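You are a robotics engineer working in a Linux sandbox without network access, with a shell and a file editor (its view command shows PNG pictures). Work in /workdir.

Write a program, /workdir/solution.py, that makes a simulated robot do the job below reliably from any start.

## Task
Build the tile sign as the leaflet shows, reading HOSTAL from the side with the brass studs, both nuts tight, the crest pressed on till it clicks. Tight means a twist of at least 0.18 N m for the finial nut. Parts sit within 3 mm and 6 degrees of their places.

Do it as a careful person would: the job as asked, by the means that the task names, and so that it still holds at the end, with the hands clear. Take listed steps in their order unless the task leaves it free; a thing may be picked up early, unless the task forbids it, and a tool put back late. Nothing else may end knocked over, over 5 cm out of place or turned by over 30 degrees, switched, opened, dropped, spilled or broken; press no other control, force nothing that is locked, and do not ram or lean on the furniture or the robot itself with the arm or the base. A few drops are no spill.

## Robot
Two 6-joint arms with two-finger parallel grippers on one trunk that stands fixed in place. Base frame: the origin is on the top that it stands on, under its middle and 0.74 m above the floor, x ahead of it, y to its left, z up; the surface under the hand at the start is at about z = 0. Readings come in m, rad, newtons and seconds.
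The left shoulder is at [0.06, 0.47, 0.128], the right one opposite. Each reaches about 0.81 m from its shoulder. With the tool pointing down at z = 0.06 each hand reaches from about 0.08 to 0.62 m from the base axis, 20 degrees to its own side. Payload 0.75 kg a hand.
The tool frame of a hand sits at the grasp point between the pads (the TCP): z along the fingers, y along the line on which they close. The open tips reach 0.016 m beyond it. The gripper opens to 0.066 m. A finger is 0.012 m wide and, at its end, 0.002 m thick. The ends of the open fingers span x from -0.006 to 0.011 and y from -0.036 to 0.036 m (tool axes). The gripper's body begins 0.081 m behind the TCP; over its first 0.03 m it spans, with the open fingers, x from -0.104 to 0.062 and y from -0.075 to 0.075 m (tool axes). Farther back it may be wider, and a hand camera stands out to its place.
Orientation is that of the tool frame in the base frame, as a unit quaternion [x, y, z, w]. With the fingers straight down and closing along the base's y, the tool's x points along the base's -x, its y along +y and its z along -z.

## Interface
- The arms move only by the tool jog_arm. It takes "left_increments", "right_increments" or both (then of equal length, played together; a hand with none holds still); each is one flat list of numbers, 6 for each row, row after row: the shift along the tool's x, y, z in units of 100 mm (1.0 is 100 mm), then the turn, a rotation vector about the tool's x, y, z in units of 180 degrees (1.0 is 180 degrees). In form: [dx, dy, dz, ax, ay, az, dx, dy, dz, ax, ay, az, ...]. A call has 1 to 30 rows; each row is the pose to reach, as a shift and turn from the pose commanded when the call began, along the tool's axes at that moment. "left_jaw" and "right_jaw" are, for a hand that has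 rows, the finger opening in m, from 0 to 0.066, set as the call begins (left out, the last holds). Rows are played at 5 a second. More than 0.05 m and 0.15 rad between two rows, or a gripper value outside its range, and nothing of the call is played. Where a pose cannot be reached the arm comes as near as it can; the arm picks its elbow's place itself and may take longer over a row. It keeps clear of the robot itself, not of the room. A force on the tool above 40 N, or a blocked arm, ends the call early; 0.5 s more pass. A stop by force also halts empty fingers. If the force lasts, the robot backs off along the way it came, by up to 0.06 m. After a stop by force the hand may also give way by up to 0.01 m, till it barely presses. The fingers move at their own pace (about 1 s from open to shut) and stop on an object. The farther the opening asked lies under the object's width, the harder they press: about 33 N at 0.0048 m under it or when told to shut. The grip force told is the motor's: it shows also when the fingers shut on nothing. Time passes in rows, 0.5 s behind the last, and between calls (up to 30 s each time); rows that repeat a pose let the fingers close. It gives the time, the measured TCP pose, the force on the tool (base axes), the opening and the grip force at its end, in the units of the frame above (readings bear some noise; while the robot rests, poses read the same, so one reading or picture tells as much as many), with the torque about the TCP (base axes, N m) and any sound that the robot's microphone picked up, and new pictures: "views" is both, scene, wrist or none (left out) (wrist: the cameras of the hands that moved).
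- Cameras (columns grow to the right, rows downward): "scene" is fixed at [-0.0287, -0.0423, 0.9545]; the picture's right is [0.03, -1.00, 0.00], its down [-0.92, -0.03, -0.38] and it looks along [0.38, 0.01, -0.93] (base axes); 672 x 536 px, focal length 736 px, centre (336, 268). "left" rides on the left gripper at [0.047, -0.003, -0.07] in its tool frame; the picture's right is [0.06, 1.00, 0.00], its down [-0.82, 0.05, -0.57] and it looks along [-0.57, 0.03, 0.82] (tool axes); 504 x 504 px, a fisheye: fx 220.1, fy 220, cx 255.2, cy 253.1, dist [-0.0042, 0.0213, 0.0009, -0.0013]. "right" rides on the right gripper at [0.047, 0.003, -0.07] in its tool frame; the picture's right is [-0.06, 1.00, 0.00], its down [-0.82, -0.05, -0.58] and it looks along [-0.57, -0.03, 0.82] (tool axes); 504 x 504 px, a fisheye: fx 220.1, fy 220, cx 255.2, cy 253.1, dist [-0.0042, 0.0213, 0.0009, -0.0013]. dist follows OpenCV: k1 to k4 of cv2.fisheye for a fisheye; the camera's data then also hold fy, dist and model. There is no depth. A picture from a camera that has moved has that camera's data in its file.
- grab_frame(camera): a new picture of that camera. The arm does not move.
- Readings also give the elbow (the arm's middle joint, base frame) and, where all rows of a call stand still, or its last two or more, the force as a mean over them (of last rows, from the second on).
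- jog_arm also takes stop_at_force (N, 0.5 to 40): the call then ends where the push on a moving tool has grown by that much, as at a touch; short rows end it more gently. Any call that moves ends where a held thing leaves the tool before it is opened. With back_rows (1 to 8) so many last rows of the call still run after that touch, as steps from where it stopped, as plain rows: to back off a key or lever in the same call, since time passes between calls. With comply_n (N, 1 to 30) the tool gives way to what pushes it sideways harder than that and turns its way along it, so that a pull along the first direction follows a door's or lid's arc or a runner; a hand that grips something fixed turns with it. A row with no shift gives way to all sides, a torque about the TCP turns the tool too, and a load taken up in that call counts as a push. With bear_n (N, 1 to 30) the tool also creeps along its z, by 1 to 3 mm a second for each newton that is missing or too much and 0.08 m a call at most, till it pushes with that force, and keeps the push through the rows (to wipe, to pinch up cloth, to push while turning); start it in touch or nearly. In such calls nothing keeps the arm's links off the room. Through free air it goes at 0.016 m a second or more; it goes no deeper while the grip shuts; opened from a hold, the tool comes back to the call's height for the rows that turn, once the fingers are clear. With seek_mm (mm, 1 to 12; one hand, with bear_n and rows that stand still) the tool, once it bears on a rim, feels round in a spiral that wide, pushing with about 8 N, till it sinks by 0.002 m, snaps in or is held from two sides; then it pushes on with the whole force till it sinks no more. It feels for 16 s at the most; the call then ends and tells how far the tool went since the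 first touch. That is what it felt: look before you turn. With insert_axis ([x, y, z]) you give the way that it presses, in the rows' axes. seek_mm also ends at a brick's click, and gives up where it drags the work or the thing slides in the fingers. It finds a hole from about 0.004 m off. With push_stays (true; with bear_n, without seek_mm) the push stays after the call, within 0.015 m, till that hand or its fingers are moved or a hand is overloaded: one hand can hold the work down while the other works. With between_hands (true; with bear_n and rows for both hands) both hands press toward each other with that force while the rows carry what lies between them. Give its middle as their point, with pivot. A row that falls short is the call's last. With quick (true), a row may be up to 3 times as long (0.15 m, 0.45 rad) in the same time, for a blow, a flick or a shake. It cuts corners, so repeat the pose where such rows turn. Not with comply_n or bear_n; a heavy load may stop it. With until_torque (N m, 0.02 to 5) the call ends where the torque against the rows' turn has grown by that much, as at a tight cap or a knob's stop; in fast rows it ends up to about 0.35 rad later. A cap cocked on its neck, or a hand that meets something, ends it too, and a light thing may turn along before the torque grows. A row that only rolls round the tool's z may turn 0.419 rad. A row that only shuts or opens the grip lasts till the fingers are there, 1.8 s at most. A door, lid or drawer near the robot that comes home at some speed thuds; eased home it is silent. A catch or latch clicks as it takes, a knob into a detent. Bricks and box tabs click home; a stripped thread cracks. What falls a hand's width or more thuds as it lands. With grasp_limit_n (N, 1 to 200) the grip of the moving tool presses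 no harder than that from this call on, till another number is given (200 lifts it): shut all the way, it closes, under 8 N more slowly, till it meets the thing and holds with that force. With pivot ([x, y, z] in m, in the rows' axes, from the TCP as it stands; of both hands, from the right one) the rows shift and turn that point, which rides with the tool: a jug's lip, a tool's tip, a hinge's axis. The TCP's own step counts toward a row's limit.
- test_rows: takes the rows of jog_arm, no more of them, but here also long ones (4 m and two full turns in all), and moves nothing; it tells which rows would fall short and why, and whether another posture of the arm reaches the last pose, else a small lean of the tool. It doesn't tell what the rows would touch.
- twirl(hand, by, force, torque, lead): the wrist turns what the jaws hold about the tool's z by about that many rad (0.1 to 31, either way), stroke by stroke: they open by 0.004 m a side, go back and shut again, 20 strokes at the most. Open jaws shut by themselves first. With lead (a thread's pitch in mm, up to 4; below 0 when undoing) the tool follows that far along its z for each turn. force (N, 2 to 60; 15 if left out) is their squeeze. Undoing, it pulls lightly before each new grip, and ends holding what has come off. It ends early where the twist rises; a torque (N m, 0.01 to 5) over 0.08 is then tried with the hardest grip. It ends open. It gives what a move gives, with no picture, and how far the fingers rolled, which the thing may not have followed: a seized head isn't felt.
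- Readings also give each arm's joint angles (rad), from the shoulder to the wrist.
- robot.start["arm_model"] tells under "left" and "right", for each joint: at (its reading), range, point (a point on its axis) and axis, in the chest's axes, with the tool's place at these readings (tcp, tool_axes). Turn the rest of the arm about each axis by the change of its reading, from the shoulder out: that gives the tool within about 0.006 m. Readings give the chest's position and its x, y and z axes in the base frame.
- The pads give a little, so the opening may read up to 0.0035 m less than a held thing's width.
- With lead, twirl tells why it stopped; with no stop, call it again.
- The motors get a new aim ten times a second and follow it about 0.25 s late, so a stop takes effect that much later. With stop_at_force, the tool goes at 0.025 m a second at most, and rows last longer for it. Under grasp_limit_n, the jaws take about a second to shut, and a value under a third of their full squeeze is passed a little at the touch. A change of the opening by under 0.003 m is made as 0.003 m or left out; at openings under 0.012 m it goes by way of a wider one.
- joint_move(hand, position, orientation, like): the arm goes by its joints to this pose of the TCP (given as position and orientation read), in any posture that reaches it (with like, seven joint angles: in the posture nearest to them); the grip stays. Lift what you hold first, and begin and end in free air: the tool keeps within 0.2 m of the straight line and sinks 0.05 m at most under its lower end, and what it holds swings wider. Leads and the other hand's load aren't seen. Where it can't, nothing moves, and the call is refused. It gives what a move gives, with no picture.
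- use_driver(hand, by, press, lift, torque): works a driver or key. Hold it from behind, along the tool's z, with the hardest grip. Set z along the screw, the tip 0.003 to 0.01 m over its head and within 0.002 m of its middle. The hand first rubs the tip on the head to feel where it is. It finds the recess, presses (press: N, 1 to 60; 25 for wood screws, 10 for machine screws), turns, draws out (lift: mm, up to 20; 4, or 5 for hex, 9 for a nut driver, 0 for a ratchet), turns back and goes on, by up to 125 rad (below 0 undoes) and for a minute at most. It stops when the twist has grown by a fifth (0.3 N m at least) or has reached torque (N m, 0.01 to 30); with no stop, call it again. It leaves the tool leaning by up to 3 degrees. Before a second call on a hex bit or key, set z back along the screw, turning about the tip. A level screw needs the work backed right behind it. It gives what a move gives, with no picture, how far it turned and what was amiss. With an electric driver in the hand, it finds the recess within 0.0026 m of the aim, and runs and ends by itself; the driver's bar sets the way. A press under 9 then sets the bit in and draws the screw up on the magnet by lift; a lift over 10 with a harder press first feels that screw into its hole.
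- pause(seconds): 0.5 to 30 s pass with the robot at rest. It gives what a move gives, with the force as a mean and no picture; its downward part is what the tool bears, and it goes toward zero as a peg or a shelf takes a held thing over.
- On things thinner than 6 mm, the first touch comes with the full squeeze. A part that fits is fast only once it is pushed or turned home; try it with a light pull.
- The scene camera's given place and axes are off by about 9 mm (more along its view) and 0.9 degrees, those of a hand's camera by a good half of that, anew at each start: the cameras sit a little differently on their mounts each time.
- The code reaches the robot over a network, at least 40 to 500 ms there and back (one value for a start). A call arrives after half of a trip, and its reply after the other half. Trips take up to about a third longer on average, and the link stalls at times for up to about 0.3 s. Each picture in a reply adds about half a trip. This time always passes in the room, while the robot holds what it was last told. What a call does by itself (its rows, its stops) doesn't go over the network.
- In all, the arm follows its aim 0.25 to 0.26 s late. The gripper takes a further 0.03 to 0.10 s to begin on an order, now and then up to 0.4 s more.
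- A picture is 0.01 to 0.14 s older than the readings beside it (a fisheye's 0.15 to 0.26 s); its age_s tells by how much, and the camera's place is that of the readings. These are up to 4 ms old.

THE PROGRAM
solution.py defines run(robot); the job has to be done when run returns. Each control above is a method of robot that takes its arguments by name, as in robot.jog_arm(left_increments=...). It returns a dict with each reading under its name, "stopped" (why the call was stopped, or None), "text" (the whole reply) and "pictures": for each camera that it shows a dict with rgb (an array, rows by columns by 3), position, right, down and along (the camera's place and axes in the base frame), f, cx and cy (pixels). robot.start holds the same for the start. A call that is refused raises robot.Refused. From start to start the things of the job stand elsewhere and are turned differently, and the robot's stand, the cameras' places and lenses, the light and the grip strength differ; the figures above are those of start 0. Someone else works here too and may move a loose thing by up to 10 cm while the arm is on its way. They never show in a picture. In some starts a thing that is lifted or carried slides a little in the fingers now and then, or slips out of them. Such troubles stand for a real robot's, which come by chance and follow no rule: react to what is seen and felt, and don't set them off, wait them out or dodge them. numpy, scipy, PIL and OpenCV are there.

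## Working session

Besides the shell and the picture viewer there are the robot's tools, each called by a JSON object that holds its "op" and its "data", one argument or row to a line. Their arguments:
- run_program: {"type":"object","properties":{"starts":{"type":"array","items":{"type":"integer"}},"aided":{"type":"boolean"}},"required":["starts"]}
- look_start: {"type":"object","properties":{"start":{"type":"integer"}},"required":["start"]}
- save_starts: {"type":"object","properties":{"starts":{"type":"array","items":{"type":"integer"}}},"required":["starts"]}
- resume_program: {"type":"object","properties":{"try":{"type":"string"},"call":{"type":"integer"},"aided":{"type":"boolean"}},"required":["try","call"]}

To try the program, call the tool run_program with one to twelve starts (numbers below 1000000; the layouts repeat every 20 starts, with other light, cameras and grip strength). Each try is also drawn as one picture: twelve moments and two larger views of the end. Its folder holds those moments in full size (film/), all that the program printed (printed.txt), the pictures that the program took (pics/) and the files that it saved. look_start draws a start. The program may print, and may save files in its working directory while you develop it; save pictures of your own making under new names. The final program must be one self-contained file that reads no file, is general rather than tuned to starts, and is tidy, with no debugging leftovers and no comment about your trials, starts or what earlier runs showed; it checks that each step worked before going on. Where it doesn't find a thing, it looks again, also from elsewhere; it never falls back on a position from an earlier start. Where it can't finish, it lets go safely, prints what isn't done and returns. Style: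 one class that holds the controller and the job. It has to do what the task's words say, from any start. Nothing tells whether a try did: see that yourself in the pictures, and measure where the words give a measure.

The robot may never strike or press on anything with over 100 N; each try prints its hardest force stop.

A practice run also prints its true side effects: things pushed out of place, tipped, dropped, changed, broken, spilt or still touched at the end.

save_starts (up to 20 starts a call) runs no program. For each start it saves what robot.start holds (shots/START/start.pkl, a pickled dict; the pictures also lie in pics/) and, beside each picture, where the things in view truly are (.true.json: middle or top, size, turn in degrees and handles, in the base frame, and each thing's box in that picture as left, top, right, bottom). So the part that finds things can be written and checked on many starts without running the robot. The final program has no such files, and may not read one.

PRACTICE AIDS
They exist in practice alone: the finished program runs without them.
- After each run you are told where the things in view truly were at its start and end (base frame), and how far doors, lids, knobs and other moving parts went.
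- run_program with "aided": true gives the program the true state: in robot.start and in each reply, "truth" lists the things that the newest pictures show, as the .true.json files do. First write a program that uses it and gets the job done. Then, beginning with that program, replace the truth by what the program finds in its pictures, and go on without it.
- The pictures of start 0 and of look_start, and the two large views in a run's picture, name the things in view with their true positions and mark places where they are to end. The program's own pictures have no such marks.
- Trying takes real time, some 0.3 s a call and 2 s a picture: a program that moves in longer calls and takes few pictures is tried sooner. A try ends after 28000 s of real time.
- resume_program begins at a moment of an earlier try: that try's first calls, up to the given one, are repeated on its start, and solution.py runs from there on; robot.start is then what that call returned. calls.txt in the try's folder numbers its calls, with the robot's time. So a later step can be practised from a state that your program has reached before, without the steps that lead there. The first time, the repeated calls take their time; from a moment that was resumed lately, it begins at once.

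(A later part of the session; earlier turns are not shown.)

```bash
cd /workdir; cat src/d_see.py
```

```text
class SignBuilder:
    """The controller and the job.

    A step that goes wrong raises RuntimeError; the part is then looked for and tried anew.
    """

    def __init__(self, robot):
        self.robot = robot
        self.mishaps = (RuntimeError, ValueError, robot.Refused)
        self.random = np.random.default_rng(0)
        self.doubt = np.zeros((0, 0))   # covariance of all that the filter estimates
        self.arms = [self.new_arm(name) for name in ('left', 'right')]
        self.robot_body = robot_shape([arm.shoulder for arm in self.arms])
        self.spare_slots = self.new_slots([0] * 7)
        self.views = []
        self.sounds = []
        self.things = []
        either_way = turn(Z, np.array([0, np.pi]))
        self.board = self.new_thing('board', board_shape(), 'board')
        self.leaflet = self.new_thing('leaflet', leaflet_shape(), 'paper')
        self.stand = self.new_thing('stand', stand_shape(), 'sheen')
        self.bar = self.new_thing('bar', bar_shape(), 'sheen', grasps=bar_grasps(), falls=tipped(Y, 180),
                                  homes=pose(END_TOP * MM * Z) @ either_way)
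        self.tiles = [self.new_thing(letter, tile_shape(letter), letter, grasps=tile_grasps(), rise=0.09,
                                     rests=tipped(Y, 90, -90), falls=tipped(X, 0, 90, -90),
                                     homes=pose(np.array([[0, (2.5 - slot) * PITCH, RAIL_TOP]]) * MM))
                      for slot, letter in enumerate(WORD)]
        self.crest = self.new_thing('crest', crest_shape(), 'cobalt', grasps=crest_grasps(),
                                    rests=tipped(Y, 97, 82), falls=tipped(Y, 0), seats=tipped(Y, 97),
                                    homes=pose((END_TOP + BAR_THICK + STEM_END) * MM * Z) @ either_way)
        self.nuts = [self.new_thing(name, nut_shape(), 'brass', grasps=nut_grasps(),
                                    rests=tipped(Y, 0, 116), seats=tipped(Y, 0, 35, 116))
                     for name in ('first nut', 'second nut')]
        self.take_readings(robot.start)
        for arm in self.arms:
            self.seat_camera(arm, robot.start['pictures'][arm.name]['rgb'])

    # ------------------------------------------------------------------------ what is believed

    def new_slots(self, spread):
        """Makes room in the filter for quantities with this uncertainty."""
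        known = len(self.doubt)
        self.doubt = np.pad(self.doubt, (0, len(spread)))
        self.doubt[known:, known:] = np.diag(np.square(spread))
        return np.arange(known, len(self.doubt))

    def new_arm(self, name):
        start = self.robot.start
        model, picture = start['arm_model'][name], start['pictures'][name]
        mirror = model['axis'][0][2]
        arm = Record(name=name, parent=None, side=-mirror, signs=np.array([mirror, 1, 1, mirror, 1, mirror]),
                     shoulder=np.add(start['chest position'], model['point'][1]),
                     slots=self.new_slots([0.03] * 6), offset=np.zeros(6), joints=None, opening=0,
                     aim=None, width=0, droop=np.zeros(6), heading=np.zeros(6), synced=False, holding=None)
        tool = read_pose(start, name)
        axes = Rotation.from_matrix(np.column_stack([picture[key] for key in ('right', 'down', 'along')]))
        lens = Record(focus=np.array([picture['f'], picture['fy']]), terms=picture['dist'],
                      centre=np.array([picture['cx'], picture['cy']]) - 0.5)
        arm.camera = Record(parent=arm, pose=inverse(tool) @ pose(picture['position'], axes.as_matrix()),
                            slots=self.new_slots([2.5 * MM] * 3 + [0.5 * DEG] * 3 + [0.3]),
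                            lens=lens, gain=np.ones(3), bloom=0.4)
        return arm

    def new_thing(self, name, body, paint, **traits):
        """A thing to keep track of.

        It is found in one of its rests or, once it has tumbled, its falls, and may be set down
        in its seats. Its homes are its right poses on the stand, entered from `rise` above.
        """
        thing = Record(name=name, shape=body, paint=paint, rests=tipped(Y, 0), falls=tipped(Y), seats=tipped(Y),
                       grasps=(), homes=None, rise=LIFT, parent=None, pose=None, slots=self.new_slots([0] * 6),
                       samples=0, support=0.0, credit=0.0, doubted=0, tumbled=False, brought=False, fitted=False)
        vars(thing).update(traits)
        self.things.append(thing)
        return thing

    def known(self):
        return [thing for thing in self.things
                if thing.pose is not None and (thing.parent is not self.stand or self.stand.pose is not None)]

    def frame(self, item):
        """The believed pose, in the base frame, of a tool, a camera or a thing."""
        if item is None:
            return pose()
        if hasattr(item, 'shoulder'):
            return links(item.shoulder, item.joints + item.offset)[-1]
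        return self.frame(item.parent) @ item.pose

    def sensitivity(self, item):
        """The twist, about the base's origin, that each filter slot gives an item."""
        if item is None:
            return np.zeros((6, len(self.doubt)))
        twists = self.sensitivity(item.parent)
        if hasattr(item, 'shoulder'):
            for slot, (axis, _), frame in zip(item.slots, CHAIN, links(item.shoulder, item.joints + item.offset)):
                spin = frame[:3, :3] @ axis
                twists[:, slot] = np.r_[np.cross(frame[:3, 3], spin), spin]
        else:
            axes = self.frame(item.parent)[:3, :3]
            twists[:3, item.slots[:6]] = np.hstack([axes, np.cross(self.frame(item)[:3, 3], axes.T).T])
            twists[3:, item.slots[3:6]] = axes
        return twists

    def put(self, thing, parent, frame, shift_mm, turn_deg):
        """Believes from now on that the thing rides on the parent, at about this base-frame pose."""
        thing.parent, thing.pose = parent, inverse(self.frame(parent)) @ frame
        self.doubt[thing.slots] = self.doubt[:, thing.slots] = 0
        self.unsettle(thing, shift_mm, turn_deg)

    def unsettle(self, thing, shift_mm, turn_deg):
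        """Allows for a small move of the thing, along and about its parent's axes."""
        spread = np.r_[np.ones(3) * shift_mm * MM, np.ones(3) * turn_deg * DEG]
        self.doubt[thing.slots, thing.slots] += spread ** 2

    def loosen(self, thing, shift_mm):
        """Allows for a resting thing's slide by that much, and for a matching turn."""
        size = np.linalg.norm(np.ptp(thing.shape.corners, axis=0)) / 3
        rock = 0.02 if thing is self.stand else 1 if thing.tumbled else 0.3
        self.unsettle(thing, shift_mm * np.array([1, 1, rock]), shift_mm * MM / size / DEG * np.array([rock, rock, 1]))

    def slacken(self, thing, shift_mm):
        """Allows for a held thing's slide between the pads; the round crest may also roll between them."""
        across = 0.1 + 0.1 * shift_mm
        self.unsettle(thing, (shift_mm, across, shift_mm), (across, 1.5 * shift_mm, across))
        roll = thing.pose[:3, 0] * 2 * DEG * shift_mm * (thing is self.crest)
        self.doubt[np.ix_(thing.slots[3:], thing.slots[3:])] += np.outer(roll, roll)

    @staticmethod
    def forget(thing):
        """Gives up a thing's place; a part may now lie any way up."""
        thing.pose, thing.tumbled = None, bool(thing.grasps)

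    def lose(self, thing, reason):
        """Gives up a thing's place, and with it the step at hand."""
        self.forget(thing)
        raise RuntimeError(reason)

    def take_readings(self, reply):
        for arm in self.arms:
            joints = joints_for(arm.shoulder, read_pose(reply, arm.name))
            if arm.joints is not None:
                travel = np.abs(joints - arm.joints).sum()
                self.doubt[arm.slots, arm.slots] += 0.003 ** 2 * travel + min(travel, 0.0007) ** 2
            arm.joints, arm.opening = joints, reply[arm.name + '_opening']
        self.sounds.append(reply.get('heard') or '')
        return reply

    def other(self, arm):
        return self.arms[arm is self.arms[0]]

    def floor(self, points):
        """The height of the board or the table under points."""
        if self.board.pose is None:
            return np.zeros(points.shape[:-1])
        local = apply(inverse(self.board.pose), points)
        on_board = (np.abs(local[..., :2]) < self.board.shape.corners[:, :2].max(0)).all(-1)
        return (points - local)[..., 2] + BOARD_TOP * on_board

    def arm_parts(self, arm):
        """The hand, forearm and upper arm as (shape, pose) pairs."""
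        frames = links(arm.shoulder, arm.joints + arm.offset)
        return [(hand_shape(round(arm.opening / MM)), frames[-1]), (LIMB, frames[3]), (LIMB, frames[2])]

    def scene(self, view, without=None):
        """All that a view may show, as (shape, pose) pairs."""
        return [(thing.shape, self.frame(thing)) for thing in self.known() if thing is not without] + view.robot

    # --------------------------------------------------------------------------------- seeing

    def seat_camera(self, arm, image):
        """Shifts a camera's believed place to where the open fingers' outline best parts dark from light."""
        camera, edges = arm.camera, self.finger_edges(arm)
        light = cv2.GaussianBlur(np.log(image.sum(2, dtype=np.float32) + 30), (0, 0), 1.5)
        points, best = apply(inverse(self.frame(camera)), edges.points), np.zeros(3)
        for spread, count in ((6, 5000), (1.5, 500)):
            shifts = best + self.random.normal(size=(count, 3)) * spread * MM * (1, 1, 1.6)
            pixels = project(camera.lens, points - shifts[:, None])
            inner, outer = (sample(light, pixels + side * edges.normals) for side in (-3, 3))
            best = shifts[np.tanh(2 * (outer - inner)).sum(1).argmax()]
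        camera.pose = camera.pose @ pose(best)

    def look(self, arm):
        """Takes a picture with a hand's camera and corrects all beliefs by it."""
        picture, camera = self.robot.grab_frame(camera=arm.name)['pictures'][arm.name], arm.camera
        view = Record(arm=arm, camera=camera, image=picture['rgb'].astype(np.float32))
        if arm.holding is None and arm.opening > 0.05:
            view.free = np.ones(view.image.shape[:2], np.float32)
            self.refine(view, lambda: self.finger_edges(arm))
        view.robot = [(self.robot_body, pose())] + self.arm_parts(arm)[:1] + self.arm_parts(self.other(arm))
        _, paint, colour = self.render(view)
        view.free = self.open_area(view, paint)
        board = (paint == PAINT['board']) & (view.free[1::3, 1::3] > 0)
        if board.sum() > 300:
            camera.gain = np.median(colour[board] / (view.image[1::3, 1::3][board] + 1), axis=0)
        view.image *= camera.gain.astype(np.float32)
        anchor = None
        if self.board.pose is not None:
            for thing in self.known():
                self.unsettle(thing, 0.05, 0.02)
            self.judge(self.refine(view, lambda: self.thing_edges(view, self.known())))
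            anchor = self.board
        view.camera = Record(parent=anchor, pose=inverse(self.frame(anchor)) @ self.frame(camera),
                             slots=self.spare_slots, lens=camera.lens, bloom=camera.bloom)
        self.views = self.views[-11:] + [view]
        for thing in self.known():
            if thing is self.stand or hasattr(thing.parent, 'shoulder'):
                self.track(thing, view)
        return view

    def colours_at(self, thing, points_mm, view):
        """The colours that a view shows at points of a thing, and which of the points are in sight."""
        camera = self.frame(view.camera)
        lines = apply(self.frame(thing), points_mm * MM) - camera[:3, 3]
        pixels = project(view.camera.lens, lines @ camera[:3, :3])
        unhidden = cast(self.scene(view), camera[:3, 3], unit(lines))[0] > np.linalg.norm(lines, axis=1) - 5 * MM
        return sample(view.image, pixels), unhidden & (sample(view.free, pixels) > 0.99)

    def heed_studs(self, views):
        """Turns the belief about the stand round if the brass studs show on its back; tells whether that is clear.

        Each place in sight where a stud could be has a vote.
        """
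        spots = np.array([(x + dx, y + dy, 8.5) for x in (-BRASS_OUT, BRASS_OUT) for y in BRASS_ROW
                          for dx, dy in itertools.product((-1.5, 0, 1.5), repeat=2)])
        votes = 0
        for view in views:
            colours, shown = self.colours_at(self.stand, spots, view)
            brassy = tint(colours)[:, :2].sum(1).reshape(2, 3, -1).max(2)
            front, back = (np.clip((brassy - 0.09) / 0.04, -1, 1) * shown.reshape(2, 3, -1).all(2)).sum(1)
            votes += front - back
        if votes < 0:
            self.put(self.stand, self.board, self.frame(self.stand) @ turn(Z, np.pi), 0, 0)
        return abs(votes) > 4

    def read_print(self, tile, view):
        """How much better a tile's print matches as believed than upside down; zero if it does not show."""
        rows, columns = np.mgrid[11:65, 11:40].reshape(2, -1)
        found, shown = self.colours_at(tile, np.column_stack([np.full(len(rows), -4), 25 - columns, rows]), view)
        line = (inverse(self.frame(tile)) @ self.frame(view.camera))[:3, 3] - 38 * MM * Z
        if shown.mean() < 0.5 or -line[0] < 1.3 * line @ line:
            return 0
        face = tile_print(tile.name)
        colours = np.log(np.add(20, [found, face[rows, columns], face[75 - rows, 50 - columns]]))
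        seen, *prints = (colours[:, shown] - colours[:, shown].mean(1, keepdims=True)).reshape(3, -1)
        (upright, flipped), *_ = np.linalg.lstsq(np.transpose(prints), seen, rcond=None)
        if upright + flipped < 0.3 or np.corrcoef(seen, np.dot((upright, flipped), prints))[0, 1] < 0.65:
            return 0
        return 1.5 * np.clip((upright - flipped) / (upright + flipped), -1, 1)

    def heed_print(self, tile, views):
        """Adds up what views show of a tile's print; if that is below zero, turns the belief upside down."""
        upright = sum(self.read_print(tile, view) for view in views)
        if upright < 0:
            self.put(tile, tile.parent, self.frame(tile) @ pose(75 * MM * Z) @ turn(X, np.pi), 1, 1)
        return upright

    def track(self, thing, view):
        """Fits a thing more widely where its edges no longer show as expected: it may have slid.

        The stand's dark edges show poorly and are easily taken for shadows, so it is slower to follow.
        """
        clear_view = thing.parent is self.other(view.arm)
        samples, support = (100, 0.5) if thing is self.stand else (25, 0.9 if clear_view else 0.7)
        for spread in (3, 6, 12):
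            if thing.samples < samples or thing.support > support:
                break
            wanted, doubt = max(thing.support + min(0.15, 0.4 * (1 - thing.support)), 0.6), self.doubt.copy()
            beliefs = [(item, dict(vars(item))) for item in (*self.things, *self.arms, *(a.camera for a in self.arms))]
< truncated lines 269-374 >
...um(3 * spread, 70) * narrowing, 2.5)
            offsets, found, edges.visible = search_edges(view.image, view.free, edges, reach)
            offsets = offsets - camera.bloom * edges.glow + slopes @ total
            trust = found * np.minimum(1, 50 / np.bincount(edges.owner)[edges.owner]) / (0.16 * reach) ** 2
            estimate = total
            for width in (0.7, 0.5, 0.35, 0.25, 0.25):
                weights = trust / (1 + ((offsets - slopes @ estimate) / (width * reach)) ** 2) ** 2
                weighted = slopes.T * weights
                posterior = np.linalg.solve(np.eye(len(total)) + self.doubt @ weighted @ slopes, self.doubt)
                estimate = posterior @ weighted @ offsets
            edges.fitting = found & (np.abs(offsets - slopes @ estimate) < 0.9)
            step, total = estimate - total, estimate
            self.correct(step, camera)
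            if reach.max() < 4 and np.abs(slopes @ step).max() < 0.7:
                break
        self.doubt = (posterior + posterior.T) / 2
        return edges

    def correct(self, step, camera):
        for arm in self.arms:
            arm.offset = arm.offset + step[arm.slots]
        cameras = {id(each): each for each in (camera, self.arms[0].camera, self.arms[1].camera)}.values()
        for each in cameras:
            each.bloom += step[each.slots[6]]
        for item in [*self.known(), *cameras]:
            item.pose = nudge(item.pose, step[item.slots[:6]])

    @staticmethod
    def judge(edges):
        """Notes for each thing how many edge samples should show and what share does; that adds to its credit."""
        for index, thing in enumerate(edges.owners):
            showing = (edges.fitting | edges.visible)[edges.owner == index]
            thing.samples, thing.support = len(showing), showing.sum() / max(len(showing), 1)
            thing.credit += thing.samples * (thing.support - 0.4)

    # -------------------------------------------------------------------------------- finding

    def evidence(self, view, thing):
        """For each of a thing's paints and each pixel: how much better it explains the pixel than other things do."""
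        tints, (depth, paint, _) = tint(view.image), self.render(view, without=thing)
        enlarge = functools.partial(cv2.resize, dsize=view.free.shape[::-1], interpolation=cv2.INTER_NEAREST)
        explained = np.ones_like(view.free)
        for letter in WORD.replace(thing.name, '') if thing.name in WORD else ():
            explained = np.minimum(explained, misfit(tints, PAINT[letter]) + 0.02)
        for index in np.unique(paint):
            around = enlarge(cv2.dilate((paint == index).astype(np.uint8), np.ones((3, 3)))) > 0
            explained = np.where(around, np.minimum(explained, misfit(tints, index)), explained)
        usable = view.free * enlarge(((paint != PAINT['room']) | (thing is self.leaflet)).astype(np.uint8))
        paints = np.unique(thing.shape.skin[:, 7]).astype(int)
        own = np.array([misfit(tints, index) for index in paints])
        gains = usable * np.clip(2 * (explained - own) / (explained + own + 0.02), -0.5, 1)
        return Record(gains=gains.astype(np.float16), layer=np.searchsorted(paints, range(len(PAINTS))),
                      usable=usable > 0, depth=enlarge(depth.astype(np.float32)),
                      camera=self.frame(view.camera), lens=view.camera.lens)

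    @staticmethod
    def merit(skin, frames, clues):
        """For each pose: the evidence summed over the skin in view, and the amount of that skin."""
        points, paints = apply(frames, skin[:, :3]), skin[:, 7].astype(int)
        normals = skin[:, 3:6] @ np.swapaxes(frames[:, :3, :3], 1, 2)
        total = seen = 0
        for clue in clues:
            lines = points - clue.camera[:3, 3]
            depth = np.sqrt(np.einsum('nkc,nkc->nk', lines, lines))
            pixels = project(clue.lens, lines @ clue.camera[:3, :3]).round().astype(int)
            column, row = np.moveaxis(pixels.clip(0, len(clue.usable) - 1), -1, 0)
            weight = np.maximum(-np.einsum('nkc,nkc->nk', lines, normals) / depth, 0) / np.maximum(depth, 0.15)
            weight *= clue.usable[row, column] & (clue.depth[row, column] > depth - 0.01)
            total, seen = total + (weight * clue.gains[clue.layer[paints], row, column]).sum(1), seen + weight.sum(1)
        return total, seen

    def place_board(self):
        """Believes the board to lie where its outline takes in most of the table's paler pixels."""
        self.board.pose, spots, gains = None, [], []
        for view in self.views:
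            camera = self.frame(view.camera)
            rows, columns = 5 * np.argwhere(self.evidence(view, self.board).usable[::5, ::5]).T
            lines = sight_lines(view.camera.lens, np.column_stack([columns, rows])) @ camera[:3, :3].T
            spots.append(camera[:3, 3] + lines * (BOARD_TOP - camera[2, 3]) / lines[:, 2:])
            redness = tint(view.image[rows, columns])[:, :2].sum(1)
            pale, red = np.percentile(redness, (20, 90))
            gains.append(np.clip(1 - 2 * (redness - pale) / (red - pale), -1, 1))
        spots, gains, half = np.vstack(spots), np.concatenate(gains), self.board.shape.corners[:, :2].max(0)
        best = pose(0.35 * X)
        for spread in np.geomspace(0.1, 0.005, 6):
            frames = np.r_[[best], nudge(best, self.random.normal(size=(150, 6)) * spread * (0.5, 1, 0, 0, 0, 0.7))]
            best = max(frames, key=lambda frame: (np.abs(apply(inverse(frame), spots)[:, :2]) < half).all(1) @ gains)
        self.put(self.board, None, best, (30, 30, 0.3), (0.1, 0.1, 5))

    def resting(self, thing, frames):
        """The poses lowered or raised onto the board or the table, the bar's onto its rests."""
        corners = apply(frames, thing.shape.corners[::1 + len(thing.shape.corners) // 250])
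        lift = (self.floor(corners) - corners[..., 2]).max(1)
        if thing is self.bar:
            lift += 10 * MM * (np.abs(apply(inverse(self.board.pose), frames[:, :3, 3])[:, 0] + 0.105) < 0.025)
        return pose(np.outer(lift, Z)) @ frames

    def sightings(self, paint, clues, count):
        """Sight lines, as eyes and directions, drawn at random from the pixels that show a paint."""
        found = [np.r_[0.3 * X + Z, -Z, 1e-6]]
        for clue in clues:
            gains = clue.gains[clue.layer[paint]].astype(np.float32)
            rows, columns = 2 * np.argwhere(cv2.blur(gains, (3, 3))[::2, ::2] > 0.2).T
            lines = sight_lines(clue.lens, np.column_stack([columns, rows])) @ clue.camera[:3, :3].T
            found.append(np.column_stack([np.tile(clue.camera[:3, 3], (len(lines), 1)), lines,
                                          np.maximum(gains[rows, columns], 0) ** 3 * (lines[:, 2] < -0.2)]))
        found = np.vstack(found)
        return np.split(self.random.choice(found[:, :6], count, p=found[:, 6] / found[:, 6].sum()), 2, axis=1)

    def search(self, thing, rest, clues, lean=0):
        """The pose that the pictures' colours favour, among those that rest in a given way or lean from it."""
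        skin = thing.shape.skin
        skin = skin[(skin[:, 7] != PAINT['cream']) & (skin[:, 3:6] @ rest[2, :3] > -0.5 - lean)]
        skin = self.random.choice(skin, 250, p=skin[:, 6] / skin[:, 6].sum())
        upper = skin[skin[:, 3:6] @ rest[2, :3] > -0.5, 7].astype(int)
        paint = PAINT[thing.paint] if PAINT[thing.paint] in upper else np.bincount(upper).argmax()
        eyes, lines = self.sightings(paint, clues, 800)
        swing = 0.3 if thing is self.leaflet else np.pi
        size = np.linalg.norm(np.ptp(apply(rest, thing.shape.corners), axis=0)[:2]) / 3
        frames = pose(0.3 * X) @ turn(Z, self.random.uniform(-swing, swing, len(lines))) @ rest
        frames = self.resting(thing, nudge(frames, self.random.normal(size=(800, 6)) * lean * (0, 0, 0, 0.5, 0.5, 0)))
        spots = apply(frames, self.random.choice(skin[skin[:, 7] == paint, None, :3], len(lines)))[:, 0]
        frames[:, :3, 3] += eyes + lines * (spots[:, 2:] - eyes[:, 2:]) / lines[:, 2:] - spots
        frames, centre = self.resting(thing, frames), pose(thing.shape.skin[:, :3].mean(0))
        for spread in np.geomspace(0.005 + size / 5, MM, 9 + 9 * lean):
            best = frames[np.argsort(-self.merit(skin, frames, clues)[0])[:12]]
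            steps = self.random.normal(size=(120, 6)) * spread * (1, 1, lean / 2, lean / size, lean / size, 1 / size)
            moved = nudge(np.tile(best, (10, 1, 1)) @ centre, steps) @ inverse(centre)
            frames = self.resting(thing, moved)
            frames[:, 2, 3] += lean * np.maximum(moved - frames, 0)[:, 2, 3]
            frames = np.vstack([best, frames])
        return frames[np.argmax(self.merit(skin, frames, clues)[0])]

    def colour_match(self, thing, frame, clues):
        """How well the pictures show the thing's telling colours at a pose, from -0.5 to 1."""
        skin = thing.shape.skin
        skin = skin[np.isin(skin[:, 7], (PAINT[thing.paint], PAINT['clay']))]
        total, seen = self.merit(skin, frame[None], clues)
        return total[0] / (seen[0] + 0.1 * len(skin))

    def fit_alone(self, thing, view):
        """Fits one thing's edges in a kept view."""
        kept = view.camera.pose
        self.doubt[self.spare_slots] = self.doubt[:, self.spare_slots] = 0
        self.doubt[self.spare_slots[:6], self.spare_slots[:6]] = np.repeat((0.7 * MM, 0.1 * DEG), 3) ** 2
        edges = self.refine(view, lambda: self.thing_edges(view, [thing]))
        view.camera.pose = kept
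        return edges

    def try_pose(self, thing, frame, views):
        """Fits the thing's edges in kept views, from a pose on; gives the samples that fit, and all."""
        self.put(thing, self.board, frame, 0, 0)
        self.loosen(thing, 15 if thing is self.leaflet else 4)
        fitting = []
        for view in views * 2:
            self.loosen(thing, 3 if thing is self.leaflet else 0.8)
            fitting.append(self.fit_alone(thing, view).fitting)
        fitting = np.concatenate(fitting[len(views):])
        return fitting.sum(), len(fitting)

    def proposals(self, thing, clues):
        """Groups of poses that the colours suggest: a part's home, a tile's likeliest holder, then anywhere.

        What a fruitless proposal covers in the pictures is left out of the next search of its kind.
        """
        if thing.brought and self.stand.pose is not None:
            yield self.frame(self.stand) @ pose(np.outer((0, 5 * MM), Z)) @ thing.homes[0]
        if thing.name in WORD:
            holders = [self.board.pose @ pose((x * MM, y * MM, BOARD_TOP)) @ turn(Z, yaw)
                       for x, y in HOLDERS for yaw in (0, np.pi)]
            yield [max(holders, key=lambda frame: self.colour_match(thing, frame, clues))]
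        ways = list(itertools.product(thing.rests + thing.falls * thing.tumbled, range(1 + thing.tumbled)))
        covered = [[] for _ in ways]
        for _ in range(3):
            frames = []
            for (rest, lean), points in zip(ways, covered):
                frame = self.search(thing, rest, [self.without_patch(clue, points) for clue in clues], lean)
                centre = pose(apply(frame, thing.shape.skin[:, :3].mean(0)))
                frames += list(centre @ self.twins(thing, rest) @ inverse(centre) @ frame)
                points += list(apply(frame, thing.shape.points))
            yield frames

    def twins(self, thing, rest):
        """Moves, about a thing's middle, to poses that its colours hardly tell apart."""
        if thing is self.leaflet:
            return pose(np.outer((0, -25, 25), MM * Y))
        count = 8 if thing.paint == 'brass' and rest[2, 2] < 0 else 2
        return turn(Z, np.arange(count) * 2 * np.pi / count)

    @staticmethod
    def without_patch(clue, points):
        """The evidence with the neighbourhood of some points blanked."""
        kept = np.ones(clue.usable.shape, np.uint8)
        for pixel in project(clue.lens, apply(inverse(clue.camera), np.reshape(points, (-1, 3)))).round().astype(int):
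            cv2.circle(kept, pixel.tolist(), 10, 0, -1)
        return Record(**{**vars(clue), 'gains': clue.gains * kept})

    def likeliest(self, thing, views):
        """Of the poses that the colours propose, the one whose edges fit best; None if none fits well."""
        thing.parent, thing.pose, results = self.board, None, []
        clues = [self.evidence(view, thing) for view in views]
        for frames in self.proposals(thing, clues):
            for frame in frames:
                if self.colour_match(thing, frame, clues) > 0.05:
                    shown = [self.merit(thing.shape.skin, frame[None], [clue])[1][0] for clue in clues]
                    fitting, samples = self.try_pose(thing, frame, [views[k] for k in np.argsort(shown)[::-1][:4]])
                    match = self.colour_match(thing, self.frame(thing), clues)
                    if match > 0.08 and match * (fitting - 0.4 * samples - 8) > 3:
                        corners = apply(self.frame(thing), thing.shape.corners)
                        sunk = (self.floor(corners) - corners[:, 2]).max() > 7 * MM
                        results.append(((fitting - 0.3 * samples) * match ** 0.5 / (1 + sunk), self.frame(thing)))
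            thing.pose = None
            if results:
                return max(results, key=lambda result: result[0])[1]
        return None

    def find(self, thing, views):
        """Searches pictures for a thing that stands or lies somewhere; tells whether it was found."""
        frame = self.likeliest(thing, views)
        if frame is None:
            return False
        self.put(thing, self.board, frame, 0, 0)
        if thing is self.stand and not self.heed_studs(views):
            thing.pose = None
            return False
        if thing.name in WORD and self.heed_print(thing, views) < 0:
            thing.tumbled = True
        frame = self.frame(thing)
        self.put(thing, self.stand if self.engaged(thing, frame) else self.board, frame, 0, 0)
        self.loosen(thing, 2)
        return True

    def nearest_home(self, part, frame):
        """The home, in the stand's frame, that is turned most like a pose."""
        turned = (inverse(self.frame(self.stand)) @ frame)[:3, :3]
        return max(part.homes, key=lambda home: (home[:3, :3] * turned).sum())

    def engaged(self, part, frame):
        """Whether a part in this pose sits in its home, or straight over it on its way in."""
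        if not part.brought or self.stand.pose is None:
            return False
        home = self.frame(self.stand) @ self.nearest_home(part, frame)
        apart = difference(frame, home)
        return np.linalg.norm(apart[:2]) < 4 * MM and -4 * MM < apart[2] < part.rise / 2 and (
            frame[:3, 2] @ home[:3, 2] > 0.98 and (part.paint == 'brass' or abs(apart[5]) < 0.2))
```

```bash
cd /workdir; cat src/c_grasps.py; cat harness.py | head -150; cat mk.sh; cat p_lost.py
```

```text
# ------------------------------------------------------------------------------------ grasps

def pinches(point, along, across, width, depth, cost, final, aside=3):
    """Two grasps of a point `depth` short of the fingertips, with the camera on either side.

    A final grasp is one with which the part can be fitted to the sign.
    """
    return [Record(pose=tool_pose(np.multiply(point, MM), along, flip * across) @ pose(
        np.array([-aside, 0, depth - 16]) * MM), width=width * MM, cost=cost, final=final) for flip in (1, -1)]


def slanted(axis, degrees):
    """Straight down, turned about an axis."""
    return apply(turn(axis, degrees * DEG), -Z)


def tile_grasps():
    grasps = []
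    pads = ((0, 63), (11, 63), (-11, 63), (12, 45), (-12, 45), (12, 25), (-12, 25), (0, 12))
    for (y, z), tilt in itertools.product(pads, range(-180, 180, 15)):
        inward = slanted(X, tilt) @ unit(np.array([0, -y, 37.5 - z]))
        if inward > 0.4:
            grasps += pinches((0, y, z), slanted(X, tilt), X, 8, 10, 0.5 * (1 - inward) + abs(y) / 100, z > 60)
    for z, tilt in itertools.product((18, 37, 57), (-120, -90, -60, 60, 90, 120)):
        grasps += pinches((0, 0, z), slanted(Y, tilt), Y, 49.8, 2, 0.5, False)
    return grasps


def bar_grasps():
    grasps = []
    for y, tilt, depth in itertools.product((0, -20, 20), (0, -15, 15, -30, 30, 150, 180, -150), (7, 2)):
        grasps += pinches((0, y, 3), slanted(X, tilt), X, 20, depth,
                          abs(y) / 20 + 2 * abs(np.sin(tilt * DEG)) + 4 * (depth < 7), abs(tilt) < 90)
    return grasps


def nut_grasps():
    grasps = []
    for spin, tilt in itertools.product(turn(Z, np.arange(12) * 30 * DEG), (0, 30, 45, 60, 75, 90, 116, 135)):
        grasps += pinches((0, 0, 7), apply(spin, slanted(Y, tilt)), apply(spin, Y), 26,
                          np.interp(tilt, (0, 45, 90), (3.5, 2.5, 6)), 0, tilt == 0, aside=3 * (tilt > 0))
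    return grasps


def crest_grasps():
    grasps = []
    for tilt, spin in itertools.product(range(-135, 136, 15), (0, -30, 30, -60, 60)):
        about = turn(X, spin * DEG)
        grasps += pinches((0, 0, 0), apply(about, slanted(Y, tilt)), apply(about, Y), 55, 3.5,
                          abs(spin) / 60, spin == 0 and abs(tilt) <= 60)
    for spin in (0, -30, 30):
        grasps += pinches(-14 * slanted(X, spin), slanted(X, spin), X, 13, 9, abs(spin) / 60, True)
    return grasps




# ======================================================================== development harness
import pickle, sys, time, json, glob, os, traceback
exec(open('/workdir/devlib.py').read())
np.set_printoptions(suppress=True, precision=1, linewidth=200)
CFG = json.load(open('/workdir/cfg.json'))
_log = open('log.txt', 'w')
def log(*w): print(*w, file=_log, flush=True)

def print(*w, **k):
    import builtins
    if 'file' not in k: builtins.print('!!', *w, file=_log, flush=True)
    builtins.print(*w, **k)
cv2.setNumThreads(1)
import ctypes
    for _f in ('scipy_openblas_set_num_threads64_', 'scipy_openblas_set_num_threads', 'openblas_set_num_threads64_', 'openblas_set_num_threads'):
        try: getattr(ctypes.CDLL(_l), _f)(1)
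        except AttributeError: pass

class Counting:
    def __init__(self, robot, n=0):
        self._r, self.n, self.start, self.Refused, self.clock = robot, n, robot.start, robot.Refused, 0
    def __getattr__(self, name):
        def call(**kw):
            self.n += 1
            try: r = getattr(self._r, name)(**kw)
            except self.Refused as e:
                log('   REFUSED', name, e); raise
            self.clock = r.get('clock', self.clock); self.last = r
            keys = {k: v for k, v in r.items() if not k.startswith(('left_', 'right_', 'chest', 'pictures', 'text', 'clock', 'taken', 'truth', 'left joints', 'right joints', 'stopped ', 'stops so')) and v}
            if keys: log(f'   #{self.n} **', name, keys)
            return r
        return call

class Dev(SignBuilder):
    shots = 0
    def try_pose(self, thing, frame, views):
        r = super().try_pose(thing, frame, views)
        log('      find', thing.name, self.frame(thing)[:3, 3] / MM, np.round(self.frame(thing)[2, :3], 2).tolist(), *r)
        return r
    def forget(self, thing):
        log('   FORGET', thing.name, round(thing.credit)); SignBuilder.forget(thing)
    def wipe(self, thing, point, step):
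        log('   WIPE', thing.name, apply(self.frame(thing), thing.shape.centres[0]) / MM, self.frame(thing)[2, :3].round(2).tolist(), step / MM); return super().wipe(thing, point, step)
    def find_board(self): self.stage('board', super().find_board)
    def survey(self, wanted):
        sup = super().survey
        return self.stage('survey', lambda: sup(wanted)) if wanted is self.things else sup(wanted)
    def install(self, part, fit):
        sup = super().install
        self.stage(part.name, lambda: sup(part, fit))
    def judge(self, E):
        if self.E is None: self.E = E
        SignBuilder.judge(E)
        if len(E.owners) == 1 and E.owners[0] is not self.board: log(f'      refit {E.owners[0].support:.2f}/{E.owners[0].samples}')
    def rel(self, thing):
        if self.stand.pose is None or thing.pose is None: return ''
        d = difference(inverse(self.frame(self.stand)) @ self.frame(thing), pose())
        return f'{thing.name}@{d[:3] / MM}{d[3:] / DEG}'
    def look(self, arm):
        self.E = None
        view = super().look(arm); self.shots += 1
        held = [a.holding for a in self.arms if a.holding]
        log(f'   #{self.robot.n} look{self.shots} {arm.name[0]}', ' '.join(f'{t.name[:5]}:{t.support*100:.0f}/{t.samples}' for t in self.known() if t.samples > 15 and t is not self.leaflet and (t.support < .6 or t in held or t is self.stand or t is getattr(self, 'focus', None))), *map(self.rel, held or [t for t in [getattr(self, 'focus', None)] if t and t.parent is self.stand]))
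        os.makedirs('looks', exist_ok=True)
        if self.E is not None: cv2.imwrite(f'looks/{self.shots:03d}.jpg', draw(view, self.E)[:760], [1, 85])
        self.E = None
        return view
    def reach(self, arm, tool, *a, **k):
        before = self.frame(arm); reply = super().reach(arm, tool, *a, **k)
        d = difference(self.frame(arm), tool); p = np.array([0, 0, .06, 1])
        if not self.quiet: log(f'   #{self.robot.n} reach {arm.name[0]} by{(tool - before)[:3, 3] / MM} err{d[:3] / MM}{d[3:] / DEG} F{np.array(reply[arm.name + "_wrist_force"])}')
        return reply
    quiet = False
    def creep(self, arm, tool, points, *a, **k):
        self.quiet = True
        try: reply = super().creep(arm, tool, points, *a, **k)
        finally: self.quiet = False
        log(f'   #{self.robot.n} creep {arm.name[0]} to{self.miss(arm, tool, points).ravel() / MM} {difference(self.frame(arm), tool)[3:] / DEG} F{np.array(reply[arm.name + "_wrist_force"])}')
        return reply
    def travel(self, arm, goal):
        reply = super().travel(arm, goal)
        log(f'   #{self.robot.n} travel {arm.name[0]} to{self.frame(arm)[:3, 3] / MM} q{np.round(goal / DEG)} droop{arm.droop * 1000}')
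        return reply
    def roll(self, arm, angle, **k):
        reply = super().roll(arm, angle, **k)
        log(f'   #{self.robot.n} roll {arm.name[0]} {angle:.2f} -> {arm.joints[5]:.3f} T{reply[arm.name + "_wrist_torque"][2]}')
        return reply
    drops = None
    def jog(self, arm, rows, **o):
        """practice only: lets a held part fall at a chosen move"""
        if self.drops is None: self.drops = dict(CFG.get('drops', {}).get(os.getcwd().split('start')[-1], {}))
        t = arm.holding
        if t and t.parent is arm and t.name in self.drops and len(rows) > 3 and not o:
            self.drops[t.name] -= 1
            if self.drops[t.name] <= 0:
                k = max(int(len(rows) * (1 + self.drops.pop(t.name))), 1)
                super().jog(arm, rows[:k]); log('   DROP', t.name, self.frame(t)[:3, 3] / MM)
                self.robot.jog_arm(**{arm.name + '_increments': [0] * 12, arm.name + '_jaw': min(arm.opening + 0.008, 0.066)})
                return super().jog(arm, np.array([arm.aim] * 3), **{arm.name + '_jaw': 0.0})
        return super().jog(arm, rows, **o)
    def set_jaws(self, arm, opening, *a):
        reply = super().set_jaws(arm, opening, *a)
        log(f'   #{self.robot.n} jaws {arm.name[0]} {opening / MM:.1f} -> {arm.opening / MM:.1f} {reply[arm.name + "_grip_force"]}N')
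        return reply
    def plan(self, thing, *a):
        P = super().plan(thing, *a); self.focus = thing
        log('  plan', thing.name, ' '.join(f"{h.arm.name[0]}:{h.kind}:{np.degrees(np.arccos(np.clip(-(h.frame@h.grasp.pose)[2,2],-1,1))):.0f}" for h in P or ()))
        return P
    def stage(self, name, step):
        if name in self.passed: return
        state = {k: v for k, v in vars(self).items() if k not in ('robot', 'E', 'mishaps')}; state['views'] = []
        if CFG.get('save') and name not in ('survey', 'board'): pickle.dump((self.robot.n, state), open(f'ck_{name.replace(" ", "_")}.pkl', 'wb'))
        if name == CFG.get('stop'): raise KeyboardInterrupt
        log(f'== {name} at call {self.robot.n} clock {self.robot.clock} real {time.time() - self.t0:.0f}')
        result = step(); self.passed.append(name)
        return result

def run(robot):
    if CFG.get('resume'):
        n, state = pickle.load(open('/workdir/runs/' + CFG['resume'], 'rb'))
        b = Dev.__new__(Dev); vars(b).update(state); b.robot = Counting(robot, n); b.mishaps = (RuntimeError, robot.Refused)
        fresh = Dev(Counting(Record(start=state['start0'], Refused=None)))
        for t, f in zip(b.things, fresh.things): vars(t).update({**vars(f), **vars(t), 'grasps': f.grasps, 'shape': f.shape, 'rests': f.rests, 'falls': f.falls, 'seats': f.seats})
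        if 'board' not in b.passed: b.passed.append('board')
    else:
        b = Dev(Counting(robot)); b.mishaps = (RuntimeError, robot.Refused); b.passed = []; b.start0 = robot.start
    b.t0 = time.time()
    try: exec(open('/workdir/' + CFG['probe']).read(), {**globals(), 'b': b}) if CFG.get('probe') else b.build()
    except KeyboardInterrupt: pass
    except Exception: log(traceback.format_exc()); print(traceback.format_exc()[-300:])
    log('end', *[b.rel(t) for t in b.things[3:]])
    print('calls', b.robot.n, 'looks', b.shots, 'real', round(time.time() - b.t0))
#!/bin/bash
# usage: mk.sh '{"stop":"O","save":1}'  |  mk.sh final
cd /workdir
cat src/a_geo.py src/b_shapes.py src/c_grasps.py src/d_see.py src/e_move.py src/f_job.py > solution.py
if [ "$1" != final ]; then cat harness.py >> solution.py; echo "${1:-{\}}" > cfg.json; fi
python -c "import ast;ast.parse(open('solution.py').read())"
b.take_readings(b.robot.start)
for arm in b.arms: b.lose_aim(arm); b.doubt[arm.slots, arm.slots] += 0.01 ** 2
t = [t for t in b.things if t.name == CFG['lost']][0]
b.forget(t)
b.build()
```

```bash
cd /workdir; for n in 110 307 359 409 464 520; do sed -n "$n,$((n+9))p" runs/045_start313/log.txt | grep -v "look\|jaws\|FORGET" | cut -c1-150; echo; done; grep -n "WIPE" -A9 runs/043_start*/log.txt | grep -v "look\|jaws\|FORGET\|plan\|travel" | cut -c1-170 | head -60
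```

```text
   WIPE A [307.5 -27.3  14.5] [1.0, -0.01, -0.03] [-8.2  9.3 -0. ]
   #624 travel r to[311.7 -26.1  73.4] q[ 60.  37.  64.   2.  83. -23.] droop[-2.9 25.1  3.8 -2.3  1.1  4.2]
   #626 reach r by[ -4.6   2.9 -30.9] err[-2.8 -0.8  1.3][ 0.1 -0.   0.5] F[ 0.3 -0.5  0.9]
   #627 reach r by[ 2.8  0.8 -1.3] err[ 0.9  0.1 -0. ][-0.  0. -0.] F[-2.3 -3.3  0.1]
   #628 reach r by[ -0.9  -0.1 -14. ] err[1.  0.7 7.7][ 0.1  0.  -0.3] F[-1.  -2.3 11.6]
   #629 reach r by[-9.2  8.5 -7.7] err[ 9.1 -3.9  7.5][ 0.3 -0.5 -0.9] F[-1.9 -8.7  9.3]
   #630 reach r by[-9.1  3.9 38.5] err[-0.8  0.1 -3.4][-0.3  0.3 -0.3] F[ 0.3  0.7 -1.6]

   WIPE A [307.7 -26.1  14.9] [1.0, -0.0, 0.03] [-10.2   7.   -0. ]
   #752 travel r to[314.1 -28.7  74. ] q[59. 33. 71.  3. 75. 49.] droop[-2.7 27.4  2.6 -6.3  1.9  7.3]
   #754 reach r by[ -3.4   3.2 -33.2] err[-2.7 -0.   3.2][0.4 0.2 0.6] F[1.5 1.2 0.6]
   #755 reach r by[ 2.7  0.  -3.2] err[-0.9 -0.5 -1.3][-0.1  0.2 -0. ] F[-1.6 -3.6 -0.2]
   #756 reach r by[  0.9   0.5 -12.7] err[0.8 0.3 8.7][ 0.1 -0.2 -0.2] F[-3.7 -4.4 15. ]
   #757 reach r by[-11.    6.7  -8.7] err[10.8 -6.4  8.7][-0.  -0.7 -0.9] F[-0.4 -7.1 12.2]
   #758 reach r by[-10.8   6.4  37.3] err[-0.5  0.2 -2.6][ 0.  -0.1 -0.5] F[ 0.4  0.3 -1.4]

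   WIPE A [307.6 -24.8  14.9] [1.0, 0.0, 0.02] [-10.    9.1   0. ]
   #793 travel r to[314.2 -29.3  75.3] q[58. 32. 73.  8. 72. 14.] droop[-4.1 14.1 17.  -0.3  4.6 -3.9]
   #795 reach r by[ -3.4   4.8 -32.8] err[-1.5  1.4 -0.3][ 0.2 -0.4  0.2] F[ 0.9 -0.5  1.6]
   #796 reach r by[  1.5  -1.4 -13.7] err[-0.4  1.7  7.8][ 0.6  0.1 -0.1] F[-0.6 -2.5 13.5]
   #797 reach r by[-9.6  7.4 -7.8] err[10.4 -2.3  7.9][ 0.4 -0.4 -1. ] F[-1.3 -8.3  9.2]
   #798 reach r by[-10.4   2.3  38.1] err[ 0.2  0.5 -2.8][-0.1  0.1 -0.3] F[ 0.7  0.5 -1.7]

   WIPE A [307.7 -23.8  15.2] [1.0, 0.0, 0.02] [-10.    3.4   0. ]
   #835 travel r to[310.9 -24.9  73.3] q[58. 35. 68.  8. 78. 35.] droop[-1.4 24.1  6.4  1.9  7.1  2.2]
   #837 reach r by[  1.8   1.2 -30.3] err[ 1.1 -0.2  1.1][ 0.3 -0.2  0.1] F[-0.4  1.3  1.8]
   #838 reach r by[ -1.1   0.2 -15.1] err[1.4 0.2 7.4][ 0.4 -0.3  0. ] F[-0.6 -3.  12. ]
   #839 reach r by[-11.4   3.1  -7.4] err[11.2 -2.8  7.3][ 0.6 -0.7 -1.2] F[ 3.  -2.9 12.5]
   #840 reach r by[-11.2   2.8  38.7] err[-1.8  0.3 -1.7][-0.1  0.  -0.1] F[ 1.4  1.3 -1.6]

   WIPE A [307.4 -23.4  15.5] [1.0, -0.0, -0.02] [-9.2 12.8 -0. ]
   #876 travel r to[312.3 -25.6  74.1] q[59. 36. 66.  5. 81. 47.] droop[-2.1 23.2  7.4 -0.1  0.6  2.7]
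   #878 reach r by[  0.    4.  -31.6] err[-2.1  2.5  1.3][ 0.1 -0.2  0.6] F[-0.8  0.5  1.2]
   #879 reach r by[ 2.1 -2.5 -1.3] err[ 0.9 -0.9 -0.6][-0.2  0.  -0.4] F[0.2 0.  1.1]
   #880 reach r by[ -0.9   0.9 -13.4] err[ 0.8 -0.8  6.9][ 0.2 -0.3 -0.2] F[ 0.2 -1.7 12.7]
   #881 reach r by[-10.   13.7  -6.9] err[ 9.  -5.2  7.1][ 0.4 -0.5 -1.2] F[-1.7 -7.7  7.3]
   #882 reach r by[-9.   5.2 38.9] err[ 0.4 -1.7 -0.7][-0.1  0.2 -0.3] F[ 0.3  0.3 -1. ]

   WIPE A [307.5 -21.4  15.5] [1.0, 0.0, -0.02] [-9.3 -7.2  0. ]
   #916 travel r to[ 217.4 -363.9  256.2] q[ 34. -31. 115.   2.  97.  35.] droop[ -7.5 -10.9  17.    1.8  -4.1  -6.6]
   #918 travel l to[306.5 -27.3  69.2] q[-63.  46.  47.   0.  88. -12.] droop[-5.9 30.5 -5.6  2.2  7.2 -3.8]
   #920 reach l by[  2.1   2.6 -26.9] err[ 3.6  2.7 -2.4][ 0.1 -0.   0.1] F[ 3.2 -6.2 -0.8]
   #921 reach l by[-3.6 -2.7  2.4] err[-2.4 -0.   0.3][ 0.2  0.3 -0.1] F[-0.1  1.  -1.4]
   #922 reach l by[  2.4   0.  -14.3] err[ 0.2 -1.2  7.2][-0.4 -0.1  0. ] F[-1.5  1.4  8.6]
   #923 reach l by[-9.5 -5.9 -7.2] err[9.4 4.3 7.2][-0.6 -1.   0.9] F[1.2 4.1 4.8]
   #924 reach l by[-9.4 -4.3 38.8] err[ 0.1  0.9 -1.1][-0.  -0.1 -0.1] F[-0.4  0.2 -1.4]

runs/043_start312/log.txt:121:   WIPE H [386.8  85.2  24.2] [-0.96, -0.28, -0.02]
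runs/043_start312/log.txt-126-   #79 reach l by[  1.1   2.9 -33.8] err[ 1.5 -1.1  1.3][-0.2 -0.4 -0. ] F[ 0.9 -1.2  1.5]
runs/043_start312/log.txt-127-   #80 reach l by[ -1.5   1.1 -15.3] err[ 1.1 -0.1  6.4][-0.6 -0.2  0.1] F[ 1.  -0.5 10.2]
runs/043_start312/log.txt-128-   #81 reach l by[ 53.9  -4.8 -15. ] err[-1.7 -0.6 -0.9][0.2 0.1 0.2] F[-3.2  3.3  0.9]
runs/043_start312/log.txt-129-   #82 reach l by[ 1.7  0.6 46.9] err[-1.9  0.6 -5. ][0.5 0.4 0.2] F[-0.2  0.2 -1.8]
--
runs/043_start312/log.txt:689:   WIPE A [374.8 169.1  56.1] [-0.0, -0.0, 1.0]
runs/043_start312/log.txt-694-   #590 reach l by[  1.2   0.5 -35. ] err[-0.1 -0.8  0.9][ 0.  -0.2 -0.2] F[ 0.2 -0.3  1.5]
runs/043_start312/log.txt-695-   #591 reach l by[  0.1   0.8 -14.9] err[ 3.2 -1.2  7. ][-0.6 -0.8  0. ] F[ 1.  -1.7 10.8]
runs/043_start312/log.txt-696-   #592 reach l by[ 71.3 -11.7 -22. ] err[-1.8 -0.1 -1.7][0.  0.4 0.2] F[-4.   2.  -1.6]
runs/043_start312/log.txt-697-   #593 reach l by[ 1.8  0.1 47.7] err[-0.7  0.9 -4.2][0.2 0.4 0. ] F[-0.1  0.4 -2.6]
--
runs/043_start313/log.txt:687:   WIPE A [288.7 -72.1  24.3] [0.95, -0.29, -0.08]
runs/043_start313/log.txt-693-   #602 reach r by[ -2.4   4.7 -34. ] err[-0.7 -0.2 -0.2][-0.1 -0.2  0.3] F[-0.2 -0.4  0.6]
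runs/043_start313/log.txt-694-   #603 reach r by[  0.7   0.2 -13.8] err[2.8 1.6 6.8][ 0.8 -0.1 -0.4] F[ 0.7 -0.5  9.8]
runs/043_start313/log.txt-695-   #604 reach r by[ 17.    5.9 -15.7] err[-0.7  3.2 10.7][ 0.8 -0.2  0.1] F[-4.5 -5.7 13.4]
runs/043_start313/log.txt-696-   #605 reach r by[ 0.7 -3.2 35.3] err[1.5 0.3 0.1][0.1 0.1 0. ] F[ 0.   0.2 -1.8]
--
runs/043_start313/log.txt:735:   WIPE A [302.1 -67.7  20.4] [0.97, 0.23, 0.01]
runs/043_start313/log.txt-743-   #643 reach r by[ -5.5   3.4 -31.7] err[-2.3  1.9  1.5][-0.1  0.1  0.3] F[0.7 0.1 2.2]
runs/043_start313/log.txt-744-   #644 reach r by[ 2.3 -1.9 -1.5] err[ 0.8 -1.  -2. ][-0.1  0.3 -0.3] F[ 0.2 -1.9  0.6]
--
runs/043_start313/log.txt:786:   WIPE A [307.5 -37.5  15.2] [1.0, -0.01, -0.02]
runs/043_start313/log.txt-792-   #686 reach r by[ -3.9   0.9 -31.8] err[-1.9  1.3  0.1][-0.2 -0.2  0.1] F[0.5 1.2 0. ]
runs/043_start313/log.txt-793-   #687 reach r by[  1.9  -1.3 -14.1] err[ 1.5 -0.7  7.1][ 0.2  0.1 -0.2] F[ 0.  -0.8  9.8]
runs/043_start313/log.txt-794-   #688 reach r by[-8.5 29.8 -6.4] err[ 9.7 -5.8  6.4][ 0.1 -0.2 -0.9] F[-1.9 -9.4  8. ]
runs/043_start313/log.txt-795-   #689 reach r by[-9.7  5.8 39.6] err[ 1.  -2.3 -1.9][-0.3  0.2 -0.5] F[-0.4  0.1 -2.3]
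--
runs/043_start313/log.txt:888:   WIPE A [308.2 -28.7  14.8] [1.0, -0.01, -0.03]
runs/043_start313/log.txt-895-   #776 reach r by[ -2.9   1.8 -33.5] err[-0.4  1.5  1.2][ 0.2 -0.   0.2] F[0.8 0.3 0.1]
runs/043_start313/log.txt-896-   #777 reach r by[  0.4  -1.5 -15.2] err[-1.   0.5  7.6][ 0.2  0.2 -0. ] F[-1.1 -1.8 14.1]
runs/043_start313/log.txt-897-   #778 reach r by[-5.8 38.6 -6.3] err[ 7.6 -6.2  6.4][ 0.2  0.2 -0.9] F[-2.  -7.8  7.3]
--
runs/043_start313/log.txt:1011:   WIPE A [308.9 -15.   14.8] [1.0, 0.01, 0.03]
runs/043_start313/log.txt-1016-   #887 reach r by[ -9.3   1.9 -33.4] err[-4.5  3.7 -0.6][-0.1 -0.   0.4] F[ 0.5 -0.4  1.4]
runs/043_start313/log.txt-1017-   #888 reach r by[ 4.5 -3.7  0.6] err[ 2.4 -1.9 -0.9][0.1 0.3 0.1] F[ 2.1  4.4 -0.5]
runs/043_start313/log.txt-1018-   #889 reach r by[-2.4  1.9  0.9] err[-2.8  0.9  1.3][ 0.  0. -0.] F[ 0.   0.  -1.3]
runs/043_start313/log.txt-1019-   #890 reach r by[ 2.8 -0.9 -1.3] err[2.6 1.3 2. ][ 0.4 -0.5  0.1] F[-1.9 -0.4  0.9]
runs/043_start313/log.txt-1020-   #891 reach r by[-2.6 -1.3 -2. ] err[-3.8 -1.8 -3.4][-0.4  0.4 -0.1] F[0.4 0.5 1.5]
```

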